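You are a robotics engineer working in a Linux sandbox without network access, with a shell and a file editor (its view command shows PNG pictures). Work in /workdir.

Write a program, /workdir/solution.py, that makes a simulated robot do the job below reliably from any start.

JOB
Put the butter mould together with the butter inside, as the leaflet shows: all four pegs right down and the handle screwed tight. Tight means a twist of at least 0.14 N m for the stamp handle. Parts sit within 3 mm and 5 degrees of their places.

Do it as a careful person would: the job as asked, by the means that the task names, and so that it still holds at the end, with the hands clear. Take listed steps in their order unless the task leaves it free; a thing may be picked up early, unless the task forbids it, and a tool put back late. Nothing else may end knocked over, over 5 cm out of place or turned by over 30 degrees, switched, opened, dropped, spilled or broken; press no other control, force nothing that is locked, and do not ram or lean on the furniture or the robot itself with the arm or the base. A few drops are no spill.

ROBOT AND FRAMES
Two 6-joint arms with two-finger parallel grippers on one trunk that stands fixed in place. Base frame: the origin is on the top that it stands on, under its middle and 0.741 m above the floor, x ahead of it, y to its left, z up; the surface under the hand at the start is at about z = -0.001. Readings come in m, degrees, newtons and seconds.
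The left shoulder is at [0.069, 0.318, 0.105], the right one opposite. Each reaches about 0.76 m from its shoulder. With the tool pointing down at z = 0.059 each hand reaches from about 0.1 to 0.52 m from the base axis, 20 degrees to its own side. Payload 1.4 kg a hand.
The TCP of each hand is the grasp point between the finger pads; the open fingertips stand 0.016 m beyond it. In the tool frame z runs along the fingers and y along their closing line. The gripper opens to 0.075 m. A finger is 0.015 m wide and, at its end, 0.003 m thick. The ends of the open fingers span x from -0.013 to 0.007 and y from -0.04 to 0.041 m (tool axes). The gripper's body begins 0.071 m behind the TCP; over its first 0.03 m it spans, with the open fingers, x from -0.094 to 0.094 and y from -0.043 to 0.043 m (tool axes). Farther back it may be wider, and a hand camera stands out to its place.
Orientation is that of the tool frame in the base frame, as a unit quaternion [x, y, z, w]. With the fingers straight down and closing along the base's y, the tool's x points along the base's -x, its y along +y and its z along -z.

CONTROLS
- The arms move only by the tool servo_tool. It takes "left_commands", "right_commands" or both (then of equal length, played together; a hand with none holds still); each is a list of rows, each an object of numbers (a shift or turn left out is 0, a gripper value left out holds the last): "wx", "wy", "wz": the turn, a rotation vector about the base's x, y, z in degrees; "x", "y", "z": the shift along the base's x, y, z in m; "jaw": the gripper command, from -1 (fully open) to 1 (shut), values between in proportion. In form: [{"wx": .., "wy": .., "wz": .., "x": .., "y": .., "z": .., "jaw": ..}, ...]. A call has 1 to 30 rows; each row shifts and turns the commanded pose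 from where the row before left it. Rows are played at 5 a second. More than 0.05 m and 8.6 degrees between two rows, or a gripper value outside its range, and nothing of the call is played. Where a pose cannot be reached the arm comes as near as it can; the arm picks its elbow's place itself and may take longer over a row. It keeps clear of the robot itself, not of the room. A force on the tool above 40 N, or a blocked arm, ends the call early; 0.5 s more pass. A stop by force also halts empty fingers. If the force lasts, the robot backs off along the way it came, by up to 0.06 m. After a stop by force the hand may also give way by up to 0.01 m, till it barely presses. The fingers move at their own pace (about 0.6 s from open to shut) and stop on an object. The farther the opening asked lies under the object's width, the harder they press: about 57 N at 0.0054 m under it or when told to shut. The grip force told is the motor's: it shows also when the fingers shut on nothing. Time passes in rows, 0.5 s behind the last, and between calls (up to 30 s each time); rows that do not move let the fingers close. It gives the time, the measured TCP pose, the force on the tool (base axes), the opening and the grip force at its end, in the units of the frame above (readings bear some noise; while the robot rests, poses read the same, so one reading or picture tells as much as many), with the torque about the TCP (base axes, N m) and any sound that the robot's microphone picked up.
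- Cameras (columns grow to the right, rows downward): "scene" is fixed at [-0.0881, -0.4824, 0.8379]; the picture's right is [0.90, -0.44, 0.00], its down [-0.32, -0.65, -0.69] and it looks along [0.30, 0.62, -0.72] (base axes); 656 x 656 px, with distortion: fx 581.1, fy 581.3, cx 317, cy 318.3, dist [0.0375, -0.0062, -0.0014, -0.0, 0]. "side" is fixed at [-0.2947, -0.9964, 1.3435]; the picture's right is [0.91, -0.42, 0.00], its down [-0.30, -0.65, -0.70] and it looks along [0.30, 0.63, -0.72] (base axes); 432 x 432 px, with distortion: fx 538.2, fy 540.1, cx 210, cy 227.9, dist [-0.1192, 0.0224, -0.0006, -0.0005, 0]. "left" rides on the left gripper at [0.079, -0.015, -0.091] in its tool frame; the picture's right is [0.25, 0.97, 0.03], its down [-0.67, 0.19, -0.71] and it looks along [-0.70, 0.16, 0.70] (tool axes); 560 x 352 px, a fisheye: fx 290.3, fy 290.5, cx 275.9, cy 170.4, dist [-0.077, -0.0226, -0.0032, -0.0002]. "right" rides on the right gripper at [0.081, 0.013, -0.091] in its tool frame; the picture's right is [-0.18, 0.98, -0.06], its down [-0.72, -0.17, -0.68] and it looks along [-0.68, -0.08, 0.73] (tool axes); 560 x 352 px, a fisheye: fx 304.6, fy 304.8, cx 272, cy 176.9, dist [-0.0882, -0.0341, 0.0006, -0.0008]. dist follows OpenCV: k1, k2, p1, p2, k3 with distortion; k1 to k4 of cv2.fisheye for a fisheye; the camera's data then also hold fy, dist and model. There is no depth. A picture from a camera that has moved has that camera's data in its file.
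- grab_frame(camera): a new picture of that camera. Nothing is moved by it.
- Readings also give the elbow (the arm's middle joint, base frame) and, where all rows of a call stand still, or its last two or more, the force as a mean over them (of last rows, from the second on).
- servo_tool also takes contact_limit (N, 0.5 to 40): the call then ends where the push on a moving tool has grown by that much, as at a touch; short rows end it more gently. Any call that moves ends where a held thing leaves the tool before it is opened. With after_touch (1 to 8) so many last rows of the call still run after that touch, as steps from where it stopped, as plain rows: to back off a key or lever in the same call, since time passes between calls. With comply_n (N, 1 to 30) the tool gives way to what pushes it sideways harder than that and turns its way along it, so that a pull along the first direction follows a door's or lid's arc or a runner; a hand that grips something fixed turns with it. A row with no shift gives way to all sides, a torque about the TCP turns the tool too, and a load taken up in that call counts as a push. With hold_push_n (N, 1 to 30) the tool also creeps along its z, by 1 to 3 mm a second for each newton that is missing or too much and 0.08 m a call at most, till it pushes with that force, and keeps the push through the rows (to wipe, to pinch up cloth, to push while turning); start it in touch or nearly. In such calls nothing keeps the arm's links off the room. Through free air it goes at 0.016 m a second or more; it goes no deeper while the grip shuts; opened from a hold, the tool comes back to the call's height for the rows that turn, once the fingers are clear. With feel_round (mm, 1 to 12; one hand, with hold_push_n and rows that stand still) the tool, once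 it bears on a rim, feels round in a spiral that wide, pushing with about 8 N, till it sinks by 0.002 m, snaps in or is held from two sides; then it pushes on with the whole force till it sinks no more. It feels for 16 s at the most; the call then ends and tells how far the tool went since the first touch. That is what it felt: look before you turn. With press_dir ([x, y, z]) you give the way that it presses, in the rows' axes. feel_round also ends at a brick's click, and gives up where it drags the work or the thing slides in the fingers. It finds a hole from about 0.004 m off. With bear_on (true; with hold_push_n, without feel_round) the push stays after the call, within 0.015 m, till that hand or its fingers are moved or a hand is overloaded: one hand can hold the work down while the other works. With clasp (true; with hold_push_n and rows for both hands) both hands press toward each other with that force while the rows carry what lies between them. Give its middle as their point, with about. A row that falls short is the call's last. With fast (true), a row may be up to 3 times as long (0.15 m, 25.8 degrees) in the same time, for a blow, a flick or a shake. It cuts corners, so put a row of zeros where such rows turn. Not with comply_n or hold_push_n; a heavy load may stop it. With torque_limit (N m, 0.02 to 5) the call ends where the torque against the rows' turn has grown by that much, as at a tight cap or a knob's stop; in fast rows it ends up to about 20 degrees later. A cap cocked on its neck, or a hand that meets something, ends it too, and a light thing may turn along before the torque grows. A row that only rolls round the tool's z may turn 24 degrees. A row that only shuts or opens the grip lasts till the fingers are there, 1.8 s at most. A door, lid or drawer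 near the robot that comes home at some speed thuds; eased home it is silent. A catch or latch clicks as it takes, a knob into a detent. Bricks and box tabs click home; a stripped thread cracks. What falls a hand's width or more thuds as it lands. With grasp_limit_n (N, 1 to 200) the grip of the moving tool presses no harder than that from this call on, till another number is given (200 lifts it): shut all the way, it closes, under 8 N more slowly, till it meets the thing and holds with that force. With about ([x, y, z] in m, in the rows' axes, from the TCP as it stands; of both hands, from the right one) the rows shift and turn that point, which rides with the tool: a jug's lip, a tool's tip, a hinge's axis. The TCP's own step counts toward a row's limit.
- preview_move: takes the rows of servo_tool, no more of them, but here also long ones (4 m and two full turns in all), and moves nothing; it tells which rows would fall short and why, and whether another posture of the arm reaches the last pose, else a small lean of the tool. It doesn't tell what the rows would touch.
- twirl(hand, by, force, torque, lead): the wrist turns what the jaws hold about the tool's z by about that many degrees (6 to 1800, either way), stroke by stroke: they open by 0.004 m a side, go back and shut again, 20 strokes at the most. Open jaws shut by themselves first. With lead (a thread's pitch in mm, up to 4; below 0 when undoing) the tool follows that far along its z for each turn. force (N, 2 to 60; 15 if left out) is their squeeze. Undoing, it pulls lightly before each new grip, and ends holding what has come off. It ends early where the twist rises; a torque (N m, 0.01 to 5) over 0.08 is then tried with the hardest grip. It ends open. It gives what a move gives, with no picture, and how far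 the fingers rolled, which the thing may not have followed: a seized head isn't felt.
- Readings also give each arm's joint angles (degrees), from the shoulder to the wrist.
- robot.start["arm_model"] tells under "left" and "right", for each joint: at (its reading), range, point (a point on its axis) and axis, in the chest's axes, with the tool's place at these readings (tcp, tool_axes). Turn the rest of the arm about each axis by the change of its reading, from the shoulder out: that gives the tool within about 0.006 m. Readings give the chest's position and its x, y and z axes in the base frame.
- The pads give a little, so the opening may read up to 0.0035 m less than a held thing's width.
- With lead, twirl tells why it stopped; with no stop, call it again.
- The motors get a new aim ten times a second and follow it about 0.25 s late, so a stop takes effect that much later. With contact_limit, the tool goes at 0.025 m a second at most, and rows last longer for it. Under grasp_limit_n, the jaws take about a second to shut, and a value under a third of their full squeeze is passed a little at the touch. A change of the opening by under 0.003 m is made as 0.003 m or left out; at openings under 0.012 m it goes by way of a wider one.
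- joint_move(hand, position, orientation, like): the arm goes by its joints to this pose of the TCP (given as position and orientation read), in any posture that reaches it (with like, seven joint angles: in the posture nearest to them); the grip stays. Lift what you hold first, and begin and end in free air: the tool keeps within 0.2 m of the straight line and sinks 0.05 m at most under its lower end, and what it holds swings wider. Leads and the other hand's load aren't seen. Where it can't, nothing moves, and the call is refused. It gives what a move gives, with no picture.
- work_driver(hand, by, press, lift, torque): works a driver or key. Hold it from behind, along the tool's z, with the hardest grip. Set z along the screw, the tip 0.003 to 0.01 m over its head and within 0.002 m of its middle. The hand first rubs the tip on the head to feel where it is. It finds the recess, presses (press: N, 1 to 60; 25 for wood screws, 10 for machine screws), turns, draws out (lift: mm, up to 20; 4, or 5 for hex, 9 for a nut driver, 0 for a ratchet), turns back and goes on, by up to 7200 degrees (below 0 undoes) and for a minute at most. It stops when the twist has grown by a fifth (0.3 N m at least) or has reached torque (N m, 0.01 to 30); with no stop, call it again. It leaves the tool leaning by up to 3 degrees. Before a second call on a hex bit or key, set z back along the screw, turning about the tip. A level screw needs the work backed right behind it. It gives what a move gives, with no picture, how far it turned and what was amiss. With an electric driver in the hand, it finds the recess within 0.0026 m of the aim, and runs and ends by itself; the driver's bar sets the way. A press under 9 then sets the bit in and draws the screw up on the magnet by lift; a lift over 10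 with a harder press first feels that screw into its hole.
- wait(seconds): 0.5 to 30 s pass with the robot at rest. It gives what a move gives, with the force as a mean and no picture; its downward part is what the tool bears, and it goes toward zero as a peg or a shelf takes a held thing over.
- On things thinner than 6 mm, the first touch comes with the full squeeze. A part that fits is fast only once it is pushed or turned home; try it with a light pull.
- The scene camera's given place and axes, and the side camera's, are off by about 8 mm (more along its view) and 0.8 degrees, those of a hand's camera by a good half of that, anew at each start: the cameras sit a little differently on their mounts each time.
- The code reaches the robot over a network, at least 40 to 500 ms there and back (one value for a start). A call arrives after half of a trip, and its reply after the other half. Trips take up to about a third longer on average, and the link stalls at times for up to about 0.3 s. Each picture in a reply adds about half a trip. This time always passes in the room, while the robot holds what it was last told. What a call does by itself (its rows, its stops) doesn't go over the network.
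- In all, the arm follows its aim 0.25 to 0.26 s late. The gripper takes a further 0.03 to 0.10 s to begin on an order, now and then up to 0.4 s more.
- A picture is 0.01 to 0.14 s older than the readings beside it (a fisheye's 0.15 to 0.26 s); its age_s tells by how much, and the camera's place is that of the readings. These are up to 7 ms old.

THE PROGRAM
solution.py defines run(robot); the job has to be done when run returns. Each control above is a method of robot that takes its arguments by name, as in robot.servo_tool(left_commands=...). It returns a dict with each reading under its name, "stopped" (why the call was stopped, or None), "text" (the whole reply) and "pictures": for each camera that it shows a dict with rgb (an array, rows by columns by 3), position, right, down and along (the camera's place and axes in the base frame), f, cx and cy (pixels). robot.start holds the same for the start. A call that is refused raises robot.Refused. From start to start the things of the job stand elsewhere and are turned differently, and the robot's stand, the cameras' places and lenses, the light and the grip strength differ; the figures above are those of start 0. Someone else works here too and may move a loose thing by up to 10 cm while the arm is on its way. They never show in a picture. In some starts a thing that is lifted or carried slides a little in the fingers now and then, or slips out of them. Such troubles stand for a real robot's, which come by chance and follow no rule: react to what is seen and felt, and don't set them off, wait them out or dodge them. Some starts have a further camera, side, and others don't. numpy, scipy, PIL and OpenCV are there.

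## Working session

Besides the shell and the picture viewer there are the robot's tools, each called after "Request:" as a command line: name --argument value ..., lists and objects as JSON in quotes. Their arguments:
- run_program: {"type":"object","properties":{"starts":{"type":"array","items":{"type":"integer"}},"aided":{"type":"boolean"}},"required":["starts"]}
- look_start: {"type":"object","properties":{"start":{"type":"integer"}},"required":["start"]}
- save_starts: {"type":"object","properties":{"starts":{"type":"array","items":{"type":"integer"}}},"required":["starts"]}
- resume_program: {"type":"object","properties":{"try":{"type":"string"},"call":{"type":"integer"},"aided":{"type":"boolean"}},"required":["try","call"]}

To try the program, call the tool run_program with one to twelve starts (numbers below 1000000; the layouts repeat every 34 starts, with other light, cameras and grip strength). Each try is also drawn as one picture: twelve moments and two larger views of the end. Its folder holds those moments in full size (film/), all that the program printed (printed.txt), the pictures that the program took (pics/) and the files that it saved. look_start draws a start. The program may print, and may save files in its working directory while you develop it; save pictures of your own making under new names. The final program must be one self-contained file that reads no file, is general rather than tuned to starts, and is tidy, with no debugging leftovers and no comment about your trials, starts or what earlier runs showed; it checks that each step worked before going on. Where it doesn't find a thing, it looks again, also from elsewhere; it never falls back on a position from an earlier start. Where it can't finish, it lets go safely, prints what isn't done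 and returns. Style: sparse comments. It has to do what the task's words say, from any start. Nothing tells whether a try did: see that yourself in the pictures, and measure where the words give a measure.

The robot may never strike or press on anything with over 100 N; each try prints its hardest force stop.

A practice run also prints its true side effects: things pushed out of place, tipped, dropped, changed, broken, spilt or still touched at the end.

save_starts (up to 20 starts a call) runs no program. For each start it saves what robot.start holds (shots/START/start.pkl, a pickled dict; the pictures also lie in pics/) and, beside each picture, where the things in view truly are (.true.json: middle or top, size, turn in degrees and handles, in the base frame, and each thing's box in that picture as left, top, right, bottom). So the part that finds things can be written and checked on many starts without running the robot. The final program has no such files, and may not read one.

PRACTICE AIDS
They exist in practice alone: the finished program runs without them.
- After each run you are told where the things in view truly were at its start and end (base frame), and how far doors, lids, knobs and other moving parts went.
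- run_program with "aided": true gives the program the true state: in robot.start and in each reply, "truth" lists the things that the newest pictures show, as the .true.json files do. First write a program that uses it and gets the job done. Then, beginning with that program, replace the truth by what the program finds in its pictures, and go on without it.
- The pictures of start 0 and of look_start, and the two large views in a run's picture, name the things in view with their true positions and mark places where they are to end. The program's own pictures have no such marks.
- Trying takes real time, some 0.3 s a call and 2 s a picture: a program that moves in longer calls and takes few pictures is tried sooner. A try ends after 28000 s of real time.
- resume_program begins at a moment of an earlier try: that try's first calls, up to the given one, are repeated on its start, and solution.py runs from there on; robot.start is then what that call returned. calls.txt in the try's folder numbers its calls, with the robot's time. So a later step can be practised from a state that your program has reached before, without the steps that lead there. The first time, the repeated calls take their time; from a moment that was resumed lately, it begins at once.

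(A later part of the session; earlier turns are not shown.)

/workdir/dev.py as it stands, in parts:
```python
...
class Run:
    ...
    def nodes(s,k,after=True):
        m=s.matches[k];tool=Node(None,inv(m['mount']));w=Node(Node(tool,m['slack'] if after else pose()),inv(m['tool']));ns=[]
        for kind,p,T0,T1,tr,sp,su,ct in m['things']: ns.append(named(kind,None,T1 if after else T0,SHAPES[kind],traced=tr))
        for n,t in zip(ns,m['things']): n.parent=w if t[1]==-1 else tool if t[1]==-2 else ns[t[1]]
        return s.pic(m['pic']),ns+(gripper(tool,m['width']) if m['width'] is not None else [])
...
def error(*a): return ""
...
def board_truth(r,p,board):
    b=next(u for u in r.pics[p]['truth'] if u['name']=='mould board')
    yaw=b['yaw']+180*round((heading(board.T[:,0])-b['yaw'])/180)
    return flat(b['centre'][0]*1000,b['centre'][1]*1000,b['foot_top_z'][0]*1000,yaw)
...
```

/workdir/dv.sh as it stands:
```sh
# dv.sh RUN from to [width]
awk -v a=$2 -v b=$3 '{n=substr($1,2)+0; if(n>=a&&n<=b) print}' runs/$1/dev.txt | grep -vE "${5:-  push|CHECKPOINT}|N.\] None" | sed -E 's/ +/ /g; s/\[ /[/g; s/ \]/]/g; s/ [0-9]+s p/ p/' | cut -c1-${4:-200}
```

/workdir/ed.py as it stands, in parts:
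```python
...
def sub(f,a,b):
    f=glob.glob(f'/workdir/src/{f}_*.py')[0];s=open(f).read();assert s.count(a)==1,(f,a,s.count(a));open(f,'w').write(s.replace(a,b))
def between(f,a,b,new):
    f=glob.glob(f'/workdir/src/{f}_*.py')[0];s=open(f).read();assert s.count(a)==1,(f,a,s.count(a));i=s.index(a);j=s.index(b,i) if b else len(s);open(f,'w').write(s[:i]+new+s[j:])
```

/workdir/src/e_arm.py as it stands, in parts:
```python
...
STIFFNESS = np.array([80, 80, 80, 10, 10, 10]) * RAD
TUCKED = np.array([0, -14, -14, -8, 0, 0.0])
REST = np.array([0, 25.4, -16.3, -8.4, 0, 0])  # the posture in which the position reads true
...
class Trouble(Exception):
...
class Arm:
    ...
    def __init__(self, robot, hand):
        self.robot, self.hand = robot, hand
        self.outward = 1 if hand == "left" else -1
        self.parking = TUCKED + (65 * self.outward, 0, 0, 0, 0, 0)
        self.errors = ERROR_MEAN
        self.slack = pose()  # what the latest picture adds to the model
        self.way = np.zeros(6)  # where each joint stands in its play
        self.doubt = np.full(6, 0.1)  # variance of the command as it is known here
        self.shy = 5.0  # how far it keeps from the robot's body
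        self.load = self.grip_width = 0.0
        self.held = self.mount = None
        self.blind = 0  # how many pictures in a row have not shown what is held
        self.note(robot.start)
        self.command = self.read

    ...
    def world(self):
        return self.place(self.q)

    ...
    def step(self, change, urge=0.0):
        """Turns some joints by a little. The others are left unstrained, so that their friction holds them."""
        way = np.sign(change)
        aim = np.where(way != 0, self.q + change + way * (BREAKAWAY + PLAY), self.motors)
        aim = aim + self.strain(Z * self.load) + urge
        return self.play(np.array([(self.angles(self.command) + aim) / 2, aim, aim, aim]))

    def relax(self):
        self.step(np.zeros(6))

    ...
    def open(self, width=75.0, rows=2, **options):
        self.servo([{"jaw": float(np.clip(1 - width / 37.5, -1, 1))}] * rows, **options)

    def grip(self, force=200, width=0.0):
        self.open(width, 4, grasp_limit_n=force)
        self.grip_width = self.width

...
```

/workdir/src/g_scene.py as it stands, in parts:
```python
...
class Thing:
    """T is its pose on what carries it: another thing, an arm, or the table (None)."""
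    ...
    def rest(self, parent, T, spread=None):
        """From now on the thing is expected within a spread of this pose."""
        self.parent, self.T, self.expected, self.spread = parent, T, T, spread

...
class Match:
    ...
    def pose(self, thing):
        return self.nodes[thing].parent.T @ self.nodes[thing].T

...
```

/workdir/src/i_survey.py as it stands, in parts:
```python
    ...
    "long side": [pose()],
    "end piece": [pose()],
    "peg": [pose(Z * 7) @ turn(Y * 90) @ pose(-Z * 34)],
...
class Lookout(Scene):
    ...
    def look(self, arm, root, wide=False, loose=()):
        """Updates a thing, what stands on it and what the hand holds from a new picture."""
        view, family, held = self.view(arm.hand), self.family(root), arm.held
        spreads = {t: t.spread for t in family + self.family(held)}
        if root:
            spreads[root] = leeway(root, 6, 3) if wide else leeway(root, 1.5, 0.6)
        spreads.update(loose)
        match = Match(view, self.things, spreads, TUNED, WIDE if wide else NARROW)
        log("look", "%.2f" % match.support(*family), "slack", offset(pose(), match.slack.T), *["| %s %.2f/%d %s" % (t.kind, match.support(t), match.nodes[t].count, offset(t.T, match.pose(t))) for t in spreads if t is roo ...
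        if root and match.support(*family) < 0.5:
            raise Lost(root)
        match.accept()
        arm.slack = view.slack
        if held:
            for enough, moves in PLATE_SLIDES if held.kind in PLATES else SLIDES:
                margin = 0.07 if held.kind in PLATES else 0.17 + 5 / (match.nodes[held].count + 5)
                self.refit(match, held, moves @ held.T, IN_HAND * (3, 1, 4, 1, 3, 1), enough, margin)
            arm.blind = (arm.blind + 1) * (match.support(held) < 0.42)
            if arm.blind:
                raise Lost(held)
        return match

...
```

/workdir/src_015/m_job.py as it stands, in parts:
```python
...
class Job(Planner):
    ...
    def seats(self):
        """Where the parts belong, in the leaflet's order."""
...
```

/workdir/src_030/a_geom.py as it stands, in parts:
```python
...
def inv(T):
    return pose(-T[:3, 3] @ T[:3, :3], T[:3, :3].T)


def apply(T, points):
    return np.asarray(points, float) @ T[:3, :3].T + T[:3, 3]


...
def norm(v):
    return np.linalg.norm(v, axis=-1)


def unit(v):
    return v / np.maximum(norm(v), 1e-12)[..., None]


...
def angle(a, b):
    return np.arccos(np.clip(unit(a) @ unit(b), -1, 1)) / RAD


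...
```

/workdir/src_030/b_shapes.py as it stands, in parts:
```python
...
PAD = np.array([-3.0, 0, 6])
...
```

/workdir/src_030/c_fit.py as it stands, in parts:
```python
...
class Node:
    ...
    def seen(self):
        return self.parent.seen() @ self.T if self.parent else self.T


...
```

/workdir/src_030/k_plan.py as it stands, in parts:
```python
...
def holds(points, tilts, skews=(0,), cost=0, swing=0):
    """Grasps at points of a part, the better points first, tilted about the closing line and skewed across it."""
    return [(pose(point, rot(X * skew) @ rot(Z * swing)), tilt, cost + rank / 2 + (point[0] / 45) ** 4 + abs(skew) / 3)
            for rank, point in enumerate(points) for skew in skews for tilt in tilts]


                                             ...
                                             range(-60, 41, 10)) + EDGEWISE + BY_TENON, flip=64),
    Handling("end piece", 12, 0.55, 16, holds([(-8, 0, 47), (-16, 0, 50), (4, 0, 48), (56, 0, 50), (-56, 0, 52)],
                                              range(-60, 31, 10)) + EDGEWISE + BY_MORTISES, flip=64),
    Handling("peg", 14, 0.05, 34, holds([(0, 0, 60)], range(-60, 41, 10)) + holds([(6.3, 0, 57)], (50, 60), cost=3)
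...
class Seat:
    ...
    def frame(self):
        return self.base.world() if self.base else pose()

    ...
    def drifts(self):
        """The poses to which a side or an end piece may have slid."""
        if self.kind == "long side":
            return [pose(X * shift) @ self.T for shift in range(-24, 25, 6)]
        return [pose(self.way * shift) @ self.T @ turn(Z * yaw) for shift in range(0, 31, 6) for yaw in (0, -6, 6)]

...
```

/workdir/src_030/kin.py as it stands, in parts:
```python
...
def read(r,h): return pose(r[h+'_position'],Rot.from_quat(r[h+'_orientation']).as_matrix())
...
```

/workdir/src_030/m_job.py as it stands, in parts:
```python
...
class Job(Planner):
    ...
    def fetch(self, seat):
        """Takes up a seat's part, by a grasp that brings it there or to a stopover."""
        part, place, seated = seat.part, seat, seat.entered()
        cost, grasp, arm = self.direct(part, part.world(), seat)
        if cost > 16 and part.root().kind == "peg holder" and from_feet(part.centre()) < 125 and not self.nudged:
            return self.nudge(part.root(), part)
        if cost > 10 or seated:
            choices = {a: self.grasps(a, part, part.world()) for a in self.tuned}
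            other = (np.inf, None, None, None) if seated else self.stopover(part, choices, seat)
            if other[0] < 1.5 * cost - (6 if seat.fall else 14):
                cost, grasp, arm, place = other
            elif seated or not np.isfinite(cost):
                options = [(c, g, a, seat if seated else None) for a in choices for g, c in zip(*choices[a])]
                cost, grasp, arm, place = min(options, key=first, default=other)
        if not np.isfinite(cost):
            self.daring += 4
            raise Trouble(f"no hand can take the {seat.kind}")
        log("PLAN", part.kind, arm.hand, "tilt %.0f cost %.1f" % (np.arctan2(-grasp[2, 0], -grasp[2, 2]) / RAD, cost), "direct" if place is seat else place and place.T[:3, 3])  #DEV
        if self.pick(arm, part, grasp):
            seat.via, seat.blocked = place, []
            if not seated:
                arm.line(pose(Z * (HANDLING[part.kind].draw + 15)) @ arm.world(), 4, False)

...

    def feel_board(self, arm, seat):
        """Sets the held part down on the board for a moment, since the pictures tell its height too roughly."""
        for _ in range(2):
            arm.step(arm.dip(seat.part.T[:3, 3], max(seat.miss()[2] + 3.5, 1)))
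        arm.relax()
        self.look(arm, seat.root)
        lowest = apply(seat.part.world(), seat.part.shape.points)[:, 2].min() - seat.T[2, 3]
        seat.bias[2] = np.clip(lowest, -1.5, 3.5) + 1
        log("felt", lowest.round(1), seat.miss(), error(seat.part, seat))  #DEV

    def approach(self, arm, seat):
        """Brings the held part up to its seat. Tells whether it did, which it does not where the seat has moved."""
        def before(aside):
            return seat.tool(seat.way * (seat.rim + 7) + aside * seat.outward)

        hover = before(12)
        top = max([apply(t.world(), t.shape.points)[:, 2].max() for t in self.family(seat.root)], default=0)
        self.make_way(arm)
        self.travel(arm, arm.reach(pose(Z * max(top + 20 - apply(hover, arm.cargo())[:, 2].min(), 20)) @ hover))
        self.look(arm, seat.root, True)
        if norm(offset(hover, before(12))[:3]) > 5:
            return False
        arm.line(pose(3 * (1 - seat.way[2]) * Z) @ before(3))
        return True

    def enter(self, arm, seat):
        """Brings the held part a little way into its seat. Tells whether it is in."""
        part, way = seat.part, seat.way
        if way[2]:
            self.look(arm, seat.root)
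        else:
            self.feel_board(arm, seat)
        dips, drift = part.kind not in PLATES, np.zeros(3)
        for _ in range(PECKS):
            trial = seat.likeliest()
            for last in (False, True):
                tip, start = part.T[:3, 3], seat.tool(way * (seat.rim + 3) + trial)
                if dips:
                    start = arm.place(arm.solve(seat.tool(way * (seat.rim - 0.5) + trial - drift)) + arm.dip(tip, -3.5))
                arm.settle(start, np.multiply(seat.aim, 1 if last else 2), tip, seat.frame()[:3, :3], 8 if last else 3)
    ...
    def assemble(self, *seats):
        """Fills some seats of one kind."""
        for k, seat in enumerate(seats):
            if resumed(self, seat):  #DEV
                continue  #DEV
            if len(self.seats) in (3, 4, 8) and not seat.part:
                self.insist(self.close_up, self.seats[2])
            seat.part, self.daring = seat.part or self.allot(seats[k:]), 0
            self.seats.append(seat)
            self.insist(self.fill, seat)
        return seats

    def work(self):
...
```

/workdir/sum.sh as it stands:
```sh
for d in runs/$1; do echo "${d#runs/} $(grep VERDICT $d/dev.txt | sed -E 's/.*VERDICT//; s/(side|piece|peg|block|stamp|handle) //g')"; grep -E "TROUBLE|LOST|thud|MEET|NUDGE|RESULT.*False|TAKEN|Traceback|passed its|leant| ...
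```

```bash
cd /workdir && grep -l "felt .*true" runs/*/dev.txt | sed 's/runs.//; s/_start.*//' | uniq -c | tr '\n' ' '; grep -H "felt .*true" runs/0[23]*/dev.txt | sed -E 's/runs.//; s/.dev.txt:/ /; s/ +/ /g; s/\[ /[/g; s/ \]/]/g; s/ [0-9]+s p/ p/' | awk '{v=$6; if (v>1.3||v<-1.3) print}' | cut -c1-150
```

```text
     10 018      12 019      10 022       8 024       6 025      11 027      11 028       8 029      10 030      12 033 022_start0 [211 p60 m208] felt 2.0 [44.1 3.2 2. -0.1 0.4 -0.6] true [106.1 4.1 52.] t1 err [0.8 0.9 -2.1]
022_start14 [216 p61 m226] felt -1.5 [-41.3 -0.7 -0.2 1.4 -0.6 -0.7] true [-102.8 -0.5 53.] t1 err [-0.1 1. 1.1]
022_start17 [236 p62 m211] felt 7.2 [44.1 -1.7 7.3 0.3 0.4 1.1] true [105.1 -0.9 55.] t3 err [-0.3 1. -4.4]
022_start25 [210 p59 m207] felt 3.9 [43.4 -1.6 4.7 0.8 1. 0.2] true [105.3 -1.4 54.] t2 err [0.3 0.6 -2.8]
022_start31 [171 p54 m198] felt 4.7 [-42.1 -0.7 4.6 -0.1 -0.5 0.] true [-103.8 0.2 52.] t2 err [-0.5 0.9 -4.7]
024_start28 [259 p65 m318] felt 4.0 [-41.7 3.6 5. 1.1 0. 0.4] true [-102.4 -1.7 52.] t180 err [0.3 -4.7 -5.1]
024_start28 [392 p88 m427] felt 3.9 [-150.5 67.8 69.2 -56.4 -164.3 -4.8] true [-95.5 69.9 53.] t173 err [-3.3 -0.7 -4.3]
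025_start13 [268 p66 m293] felt 5.0 [44.2 -2.1 5. -0.2 0.1 0.2] true [107. -1.1 52.] t1 err [1.7 0.9 -5.1]
027_start17 [236 p61 m326] felt 1.9 [-41. -1.8 2.2 -0.4 0.6 0.1] true [-102.6 -1.7 54.] t179 err [-0.9 -0.2 -0.3]
027_start17 [318 p76 m492] felt -2.2 [61.7 -1.4 -0.1 2.1 0.1 -1.6] true [121.7 4.8 54.] t179 err [-1.1 7.4 2.]
027_start18 [229 p64 m559] felt 2.1 [-42.7 -1.2 3.1 -1.1 0. -0.5] true [-103.2 0.2 52.] t179 err [0.4 0.8 -3.2]
028_start25 [275 p67 m562] felt 2.5 [-44.3 -1.2 3.6 1.1 0.8 -0.4] true [-105.1 -2.2 56.] t2 err [-0.3 -0.4 0.3]
028_start25 [413 p93 m913] felt 3.0 [73.1 0.6 3.2 0.3 -0.4 -0.7] true [134.3 2.1 53.] t180 err [0.5 1.7 -2.3]
028_start3 [339 p77 m543] felt 6.5 [40.4 0.8 7.3 0.9 0.2 0.5] true [101.3 -0.2 56.] t178 err [-0.3 -0.4 -3.4]
029_start0 [185 p53 m892] felt 3.0 [-40.5 -0.7 3.2 0.3 -0.6 0.] true [-101. -1.2 53.] t0 err [0.8 -0.3 -2.3]
029_start26 [223 p64 m1326] felt 1.4 [46.2 -1.8 1.6 0.3 -0.3 -0.7] true [107.2 -0.8 53.] t1 err [0.2 1.2 -0.7]
030_start307 [203 p54 m1175] felt 6.7 [-41.7 1.7 6.8 0.3 -0.1 -0.1] true [-102.2 1. 54.] t1 err [0.6 -0.5 -4.9]
030_start315 [177 p52 m611] felt 2.0 [-41.3 -0.7 2. -0.2 0.4 -0.] true [-102.3 -0.9 52.] t1 err [-0.2 -0.3 -2.1]
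033_start319 [176 p50 m840] felt -4.0 [-40.4 0.2 -2.6 1.4 -0.6 -0.] true [-103. 3. 52.] t1 err [-1.3 3.7 2.5]
033_start319 [236 p62 m1421] felt -1.7 [68.2 2.8 13.2 -13.6 -5.2 0.3] true [124. 11. 68.] t17 err [-2.3 0.6 3.7]
033_start319 [728 p205 m3790] felt 1.8 [-44.1 -16. 42.3 -40.6 -3.6 -0.9] true [-106.3 6.9 86.] t43 err [0.5 2. -0.6]
033_start322 [175 p51 m1116] felt 2.1 [-45.7 -1.5 2.4 0.4 -1. -0.2] true [-107. -1.1 52.] t1 err [0.2 0.5 -2.5]
033_start323 [193 p53 m978] felt -5.0 [-49. 1.3 -2.8 1.9 3.1 0.3] true [-110.4 5.1 52.] t3 err [-2.1 4.9 2.7]
033_start326 [213 p61 m1271] felt 3.1 [42.3 0.2 5.8 2.6 0.1 -0.3] true [103.7 -3. 58.] t5 err [0.3 -1.7 0.2]
033_start345 [203 p53 m983] felt -4.4 [-47.5 -4.8 1.7 5.8 -0.9 0.2] true [-110.2 -1.7 55.] t3 err [-1.1 6.4 1.4]
```

```bash
cd /workdir && cat > t80.py <<'E'
from dev import *
import re
for name,p0 in (('033_start319',50),('033_start323',53),('033_start345',53),('027_start17',76),('033_start326',61)):
    r=Run(name);print(name)
    L=open(r.dir+'/dev.txt').read().splitlines()
    k=[i for i,l in enumerate(L) if ' p%d '%p0 in l and 'felt' in l][0]
    for l in L[:k][::-1]:
        if 'gripped' in l or 'PLAN' in l: print('   ',l[:100])
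        if 'PLAN' in l: break
    for p in range(p0-2,p0+3):
        ks=[k for k,m in enumerate(r.matches) if m['pic']==p]
        m=r.matches[ks[0]]
        held=[t for t in m['things'] if t[1]==-2]
        if not held: continue
        pic,ns=r.nodes(ks[0])
        nb=next(n for n in ns if getattr(n,'name','')=='board');nh=ns[[t[1] for t in m['things']].index(-2)]
        tool=inv(nb.seen())@inv(m['mount'])
        Tb=[t for t in m['things'] if t[0]=='board'][0][3]
        B=board_truth(r,p,Thing('board',Tb))
        est=apply(inv(nb.seen())@nh.seen(),nh.shape.centre)
        us=[u for u in r.pics[p]['truth'] if u['name']=='end piece']
        u=min(us,key=lambda u:norm(apply(inv(B),np.array(u['centre'])*1000)-est))
        c=apply(inv(B),np.array(u['centre'])*1000)
        eye=(inv(nb.seen()))[:3,3]
        print(p,'err board',c-est,'tool',(c-est)@tool[:3,:3],'true in tool',apply(inv(tool),c),'tilt true',u['tilt'],'est %.1f'%angle((inv(nb.seen())@nh.seen())[:3,2],Z),'sight',unit(est-eye),'grasp',apply(inv(held[0][3]),PAD),held[0][7])
print(u)
E
python3 t80.py | sed -E 's/ +/ /g; s/\[ /[/g; s/ \]/]/g'
```

```text
033_start319
 [168 455s p48 m558] gripped 11.2 51.0 [2.5 -0.5 1.1 -0.2 -0.8 0.2]
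 [156 434s p46 m556] PLAN end piece left tilt 20 cost 7.5 direct
49 err board [-0.65 1.14 -0.83] tool [1.35 -0.65 0.42] true in tool [-45.5 -0.82 44.75] tilt true 1 est 0.9 sight [0.09 -0.87 -0.49] grasp [54.07 0.04 53.75] 48
50 err board [-1.27 3.65 2.51] tool [2.57 -1.26 -3.61] true in tool [-44.62 -0.21 44.38] tilt true 1 est 1.5 sight [0.1 -0.87 -0.48] grasp [56.35 0.66 55.38] 30
51 err board [-1.18 3.79 2.55] tool [2.59 -1.14 -3.78] true in tool [-44.76 -0.2 43.91] tilt true 3 est 1.6 sight [0.1 -0.88 -0.46] grasp [56.27 0.69 55.32] 31
52 err board [-0.33 3.91 2.82] tool [2.64 -0.37 -4.03] true in tool [-44.75 0.48 43.48] tilt true 2 est 0.2 sight [0.09 -0.88 -0.46] grasp [56.21 0.64 55.21] 48
033_start323
 [185 534s p51 m976] gripped 11.4 59.0 [-0.4 -1. 1.8 0.3 -1.3 0.]
 [175 513s p49 m974] PLAN end piece left tilt 20 cost 7.5 direct
52 err board [-1.72 4.22 2.83] tool [3.06 -1.71 -4.06] true in tool [-43.47 -0.84 41.54] tilt true 1 est 2.2 sight [0.1 -0.87 -0.49] grasp [54.72 0.55 53.76] 52
53 err board [-2.08 4.87 2.73] tool [3.77 -2.23 -4.04] true in tool [-42.85 -1.13 41.4] tilt true 3 est 3.6 sight [0.07 -0.87 -0.49] grasp [54.7 0.57 53.7] 37
54 err board [-1.44 4.45 3.18] tool [3.06 -1.62 -4.47] true in tool [-43.38 -0.52 41.12] tilt true 2 est 2.1 sight [0.07 -0.88 -0.47] grasp [54.68 0.53 53.69] 52
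55 err board [-0.99 3.1 1.1] tool [2.54 -1.06 -2.05] true in tool [-43.07 -0.59 40.92] tilt true 1 est 0.7 sight [0.08 -0.88 -0.47] grasp [52.65 0.25 52.38] 52
033_start345
 [195 501s p51 m841] gripped 11.3 54.9 [0. 0.2 -0.2 0.3 0.1 0.1]
 [183 472s p49 m839] PLAN end piece right tilt 10 cost 6.2 direct
52 err board [-2.11 -2.36 -3.05] tool [-1.81 -2.11 3.41] true in tool [54.07 -2.02 15.56] tilt true 0 est 1.8 sight [-0.13 -0.41 -0.9] grasp [-56.45 0.03 49.95] 107
53 err board [-1. 0.16 0.4] tool [0.11 -0.99 -0.43] true in tool [55.14 -1.81 14.58] tilt true 3 est 1.9 sight [-0.11 -0.37 -0.92] grasp [-55.83 -0.14 50.32] 107
54 err board [-0.49 5.92 1.31] tool [5.48 -0.42 -2.6] true in tool [55.41 -1.19 12.72] tilt true 1 est 0.8 sight [-0.12 -0.5 -0.86] grasp [-49.21 -0.77 53.7] 87
55 err board [0.61 6.59 1.91] tool [5.95 0.6 -3.43] true in tool [55.68 -0.18 12.09] tilt true 2 est 0.4 sight [-0.13 -0.51 -0.85] grasp [-48.96 -0.87 53.87] 88
027_start17
 [306 881s p74 m490] gripped 11.4 59.1 [-0. -0.7 -0.4 0.4 -0.4 -0.1]
 [293 837s p71 m487] gripped 63.1 58.9 [1.3 -1.8 4.6 0.2 -0.2 0.2]
 [280 794s p69 m485] PLAN end piece left tilt -0 cost 131.5 None
74 err board [55.88 31.75 -23.17] tool [-8.47 -4.07 67.67] true in tool [24.05 -4.23 82.61] tilt true 145 est 55.3 sight [0.95 0.28 -0.16] grasp [-35.69 8.19 31.64] 90
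75 err board [-0.33 2.43 -1.62] tool [0.17 0.37 2.92] true in tool [-14.31 -2.32 66.89] tilt true 179 est 1.5 sight [0.1 0.99 0.01] grasp [-55.62 0.31 52.24] 82
76 err board [-1.1 7.44 2.03] tool [-5.39 1.03 5.53] true in tool [-20.04 -1.6 69.51] tilt true 179 est 2.1 sight [0.09 1. 0.04] grasp [-55.71 0.34 52.15] 69
77 err board [-3.45 -2.55 -0.61] tool [1.7 3.66 -1.6] true in tool [-12.95 1.06 62.23] tilt true 178 est 1.6 sight [0.02 1. -0.02] grasp [-55.58 0.3 52.03] 82
78 err board [-1.09 0.23 -0.61] tool [0.38 1.08 0.53] true in tool [-14.3 0.93 64.38] tilt true 180 est 0.6 sight [0.05 1. 0.] grasp [-55.54 0.13 52.08] 63
033_start326
 [203 499s p58 m1128] gripped 11.5 54.2 [0.5 -0.1 0.2 0.4 -0.1 0.1]
 [192 481s p56 m1126] PLAN end piece left tilt -0 cost 4.7 direct
59 err board [2.33 -3.18 -9.68] tool [-3.14 2.29 9.7] true in tool [47.91 1.46 40.63] tilt true 0 est 6.3 sight [0.12 -0.24 -0.96] grasp [-56.37 -0.65 51.19] 106
60 err board [1.93 -2.02 -3.01] tool [-2.07 1.93 2.98] true in tool [49.11 1.76 40.5] tilt true 1 est 0.1 sight [0.12 -0.21 -0.97] grasp [-54.66 -0.38 62.78] 97
61 err board [0.27 -1.7 0.17] tool [-1.68 0.26 -0.34] true in tool [47.98 0.63 39.66] tilt true 5 est 2.6 sight [0.12 -0.14 -0.98] grasp [-54.34 -0.15 63.35] 95
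62 err board [-1.2 -0.54 0.77] tool [-0.49 -1.21 -0.8] true in tool [49.02 -0.85 39.35] tilt true 3 est 0.3 sight [0.12 -0.18 -0.98] grasp [-54.23 -0.1 63.45] 93
63 err board [-1.6 -0.49 1.73] tool [-0.41 -1.59 -1.76] true in tool [49.11 -1.22 38.57] tilt true 3 est 0.3 sight [0.13 -0.18 -0.98] grasp [-54.42 -0.17 63.34] 84
{'name': 'end piece', 'centre': [0.2, 0.268, 0.054], 'size': [0.124, 0.012, 0.064], 'yaw': 175.0, 'tilt': 3, 'foot_top_z': [0.019, 0.089]}
```

```bash
cd /workdir && cat > t81.py <<'E'
import glob,re,collections
C=collections.Counter()
for f in sorted(glob.glob('runs/0[23]*/dev.txt')):
    if f<'runs/024': continue
    L=open(f).read().splitlines()
    for i,l in enumerate(L):
        m=re.search(r'PLAN (long side|end piece|peg|butter|stamp|handle) .* \[',l[10:])
        if m:
            res='?';n=0
            for k in L[i+1:]:
                if 'LOST' in k or 'TROUBLE' in k or 'thud' in k: res='bad%d'%n;break
                if 'gripped' in k:
                    n+=1
                    if n==2: res='ok';break
                if 'PLAN' in k and n==0: res='replan';break
            C[m[1],res]+=1
            if res=='bad1' and m[1] in('long side','end piece'): print(f,l[:70],'|',k[:70])
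print(sorted(C.items()))
E
python3 t81.py; sh dv.sh 033_start345 200 232 150 'CHECKPOINT|look|push '
```

```text
runs/028_start33/dev.txt [262 710s p67 m494] PLAN end piece left tilt 40 cost 5.0 [200. -30.    | [272 739s p69 m496] SAYS servo_tool ['heard: thud'] None
[(('butter', 'bad0'), 1), (('butter', 'bad1'), 3), (('butter', 'ok'), 11), (('end piece', 'bad1'), 1), (('end piece', 'ok'), 5), (('handle', 'bad1'), 5), (('handle', 'ok'), 16), (('peg', '?'), 2), (('peg', 'bad0'), 26), (('peg', 'bad1'), 1), (('peg', 'ok'), 18)]
[203 p53 m983] slide? end piece 0.82 -> 0.93 [-4. -0.2 -0.7 -0.3 -3.9 -0.7] TAKEN
[203 p53 m983] felt -4.4 [-47.5 -4.8 1.7 5.8 -0.9 0.2] true [-110.2 -1.7 55.] t3 err [-1.1 6.4 1.4]
[207 p54 m984] settled [-42.9 -0.8 -0.4 0.8 -0.3 0.5] true [-104.6 4.7 53.] t1 err [-0.5 5.9 1.3]
[215 p54 m984] settled [-41.5 -0.9 -0.4 0.8 -0.4 -0.3] [0. 0. 0.]
[218 p55 m1125] slide? end piece 0.82 -> 0.93 [1.5 -0.3 0.3 -0.2 0.9 0.2] TAKEN
[218 p55 m1125] pecked [-36.2 1.1 0.2 -1. 0.1 0.] [0. 0.2 0.9] [3.3, -0.8, 2.4] true [-96.7 6.3 54.] t2 err [0.4 4.6 1.7]
[220 p56 m1126] settled [-42.3 0.9 -0.4 0.1 -0.5 0.3] true [-102.5 3.9 53.] t1 err [1.1 3. 1.3]
[228 p56 m1126] settled [-41.5 -0. -0.4 0.1 0.3 -0.] [0. -1. -0.4]
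[230 p57 m1127] pecked [-33.7 -0.7 -1. 0.1 -0.4 -0.4] [0. 0.8 0.5] [0.3, -2.2, 0.4] true [-94.4 2.4 53.] t1 err [0.5 3.1 1.9]
```

```bash
cd /workdir && cp -r src src_035 && cat ed.py && cat > e31.py <<'E'
from ed import *
between('m','    def feel_board(','    def approach(','''    def square(self, arm, seat):
        """Lets the held plate settle on the board and grips it anew, since pictures tell its height and tilt too roughly."""
        part = seat.part
        arm.step(arm.dip(part.T[:3, 3], max(seat.miss()[2] + 1, 1)))
        arm.relax()
        arm.held = None
        arm.open(18)
        excess = apply(inv(seat.frame() @ seat.T) @ arm.world(), PAD)[2] - 50
        if excess > 3:
            arm.step(arm.dip(PAD, excess))
        arm.held = part
        arm.grip()
        for _ in range(2):
            miss = seat.miss() * (1, 1, 0, 0, 1, 1)
            T = inv(arm.world()) @ seat.frame() @ pose(seat.T[:3, 3] + miss[:3], rot(miss[3:]) @ seat.T[:3, :3])
            along = np.r_[3 * T[:3, 0], 0, 0, 0]
            part.rest(arm, T, np.diag(IN_HAND * (0.15, 1, 0.2, 1, 0.1, 1)) ** 2 + np.outer(along, along))
            self.look(arm, seat.root, True)
            log("squared", excess.round(1), seat.miss(), error(part, seat))  #DEV
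        seat.bias[2] = 1

''')
sub('m','self.feel_board(arm, seat)','self.square(arm, seat)')
sub('i','''            for enough, moves in PLATE_SLIDES if held.kind in PLATES else SLIDES:
                margin = 0.07 if held.kind in PLATES else 0.17 + 5 / (match.nodes[held].count + 5)
''','''            carried = held.kind in PLATES and np.ndim(held.spread) == 1
            for enough, moves in PLATE_SLIDES if carried else SLIDES:
                margin = 0.07 if carried else 0.17 + 5 / (match.nodes[held].count + 5)
''')
sub('k','range(-24, 25, 6)','range(-36, 37, 6)')
sub('k','''holds([(-8, 0, 47), (-16, 0, 50), (4, 0, 48), (56, 0, 50), (-56, 0, 52)],
                                              range(-60, 31, 10)) + EDGEWISE + BY_MORTISES, flip=64),''','''holds([(-8, 0, 47), (-16, 0, 50), (4, 0, 48)], range(-60, 31, 10))
             + holds([(56, 0, 50), (-56, 0, 52)], range(-60, 31, 10), cost=4) + EDGEWISE + BY_MORTISES, flip=64),''')
sub('m','''            raise Trouble(f"no hand can take the {seat.kind}")
''','''            raise Trouble(f"no hand can take the {seat.kind}")
        self.daring += 2 * (60 < cost < ASKEW)
''')
sub('m','''            self.seats.append(seat)
''','''            self.seats.append(seat)
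            for arm in self.arms:
                arm.shy = SHY
''')
sub('e','self.shy = 5.0  # how far it keeps from the robot\'s body','self.shy = SHY')
sub('e','TUCKED = ','SHY = 5.0  # how far an arm keeps from the robot\'s body, until the controller asks for more\nTUCKED = ')
E
python3 e31.py && grep -n "def approach" src/m_job.py && python3 build.py && grep -h "PLAN end" runs/03[03]*/dev.txt | awk '{print $(NF-1)}' | sort -n | tr '\n' ' '; grep -H "PLAN end.*direct" runs/0[23]*/dev.txt | awk '$(NF-1)>3.8{print $1, $(NF-1)}' | sed -E 's/runs.//; s/.dev.txt:.[0-9]+//' | awk '{split($1,a,"start"); print a[2]%34":"$2}' | sort -n | uniq | tr '\n' ' '
```

```text
import glob
def sub(f,a,b):
    f=glob.glob(f'/workdir/src/{f}_*.py')[0];s=open(f).read();assert s.count(a)==1,(f,a,s.count(a));open(f,'w').write(s.replace(a,b))
def between(f,a,b,new):
    f=glob.glob(f'/workdir/src/{f}_*.py')[0];s=open(f).read();assert s.count(a)==1,(f,a,s.count(a));i=s.index(a);j=s.index(b,i) if b else len(s);open(f,'w').write(s[:i]+new+s[j:])
166:    def approach(self, arm, seat):
2481 lines
-120. 0.0 0.0 0.0 0.0 0.0 0.5 0.6 0.6 0.6 0.7 0.7 0.7 0.7 0.7 0.7 0.7 0.7 0.7 0.7 0.8 0.8 0.8 0.9 0.9 0.9 0.9 0.9 0.9 0.9 0.9 0.9 0.9 0.9 0.9 1.0 1.0 1.0 1.0 1.0 1.0 1.1 1.1 1.1 1.2 1.2 1.2 1.2 1.2 1.2 1.3 2.1 3.6 3.6 4.1 4.2 4.3 4.5 4.5 4.6 4.6 4.6 4.6 4.7 4.7 4.7 5.0 6.2 7.5 7.5 8.6 60. 60. 150.5 0:4.2 0:4.3 0:4.5 1:6.2 1:6.7 3:4.1 3:4.3 3:4.4 4:4.6 5:6.2 5:6.6 7:4.5 7:4.6 8:4.6 9:130.4 11:4.6 12:131.1 13:7.5 15:5.0 15:5.2 16:4.7 17:3.9 17:6.6 17:7.5 17:8.6 18:4.2 18:4.3 18:4.5 18:4.6 19:131.0 19:131.1 19:131.2 19:131.4 19:131.5 20:4.7 20:4.8 25:4.6 25:4.9 26:4.6 27:4.1 28:131.7 28:132.1 29:4.6 29:4.7 30:4.7 31:132.7 32:4.3 
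```

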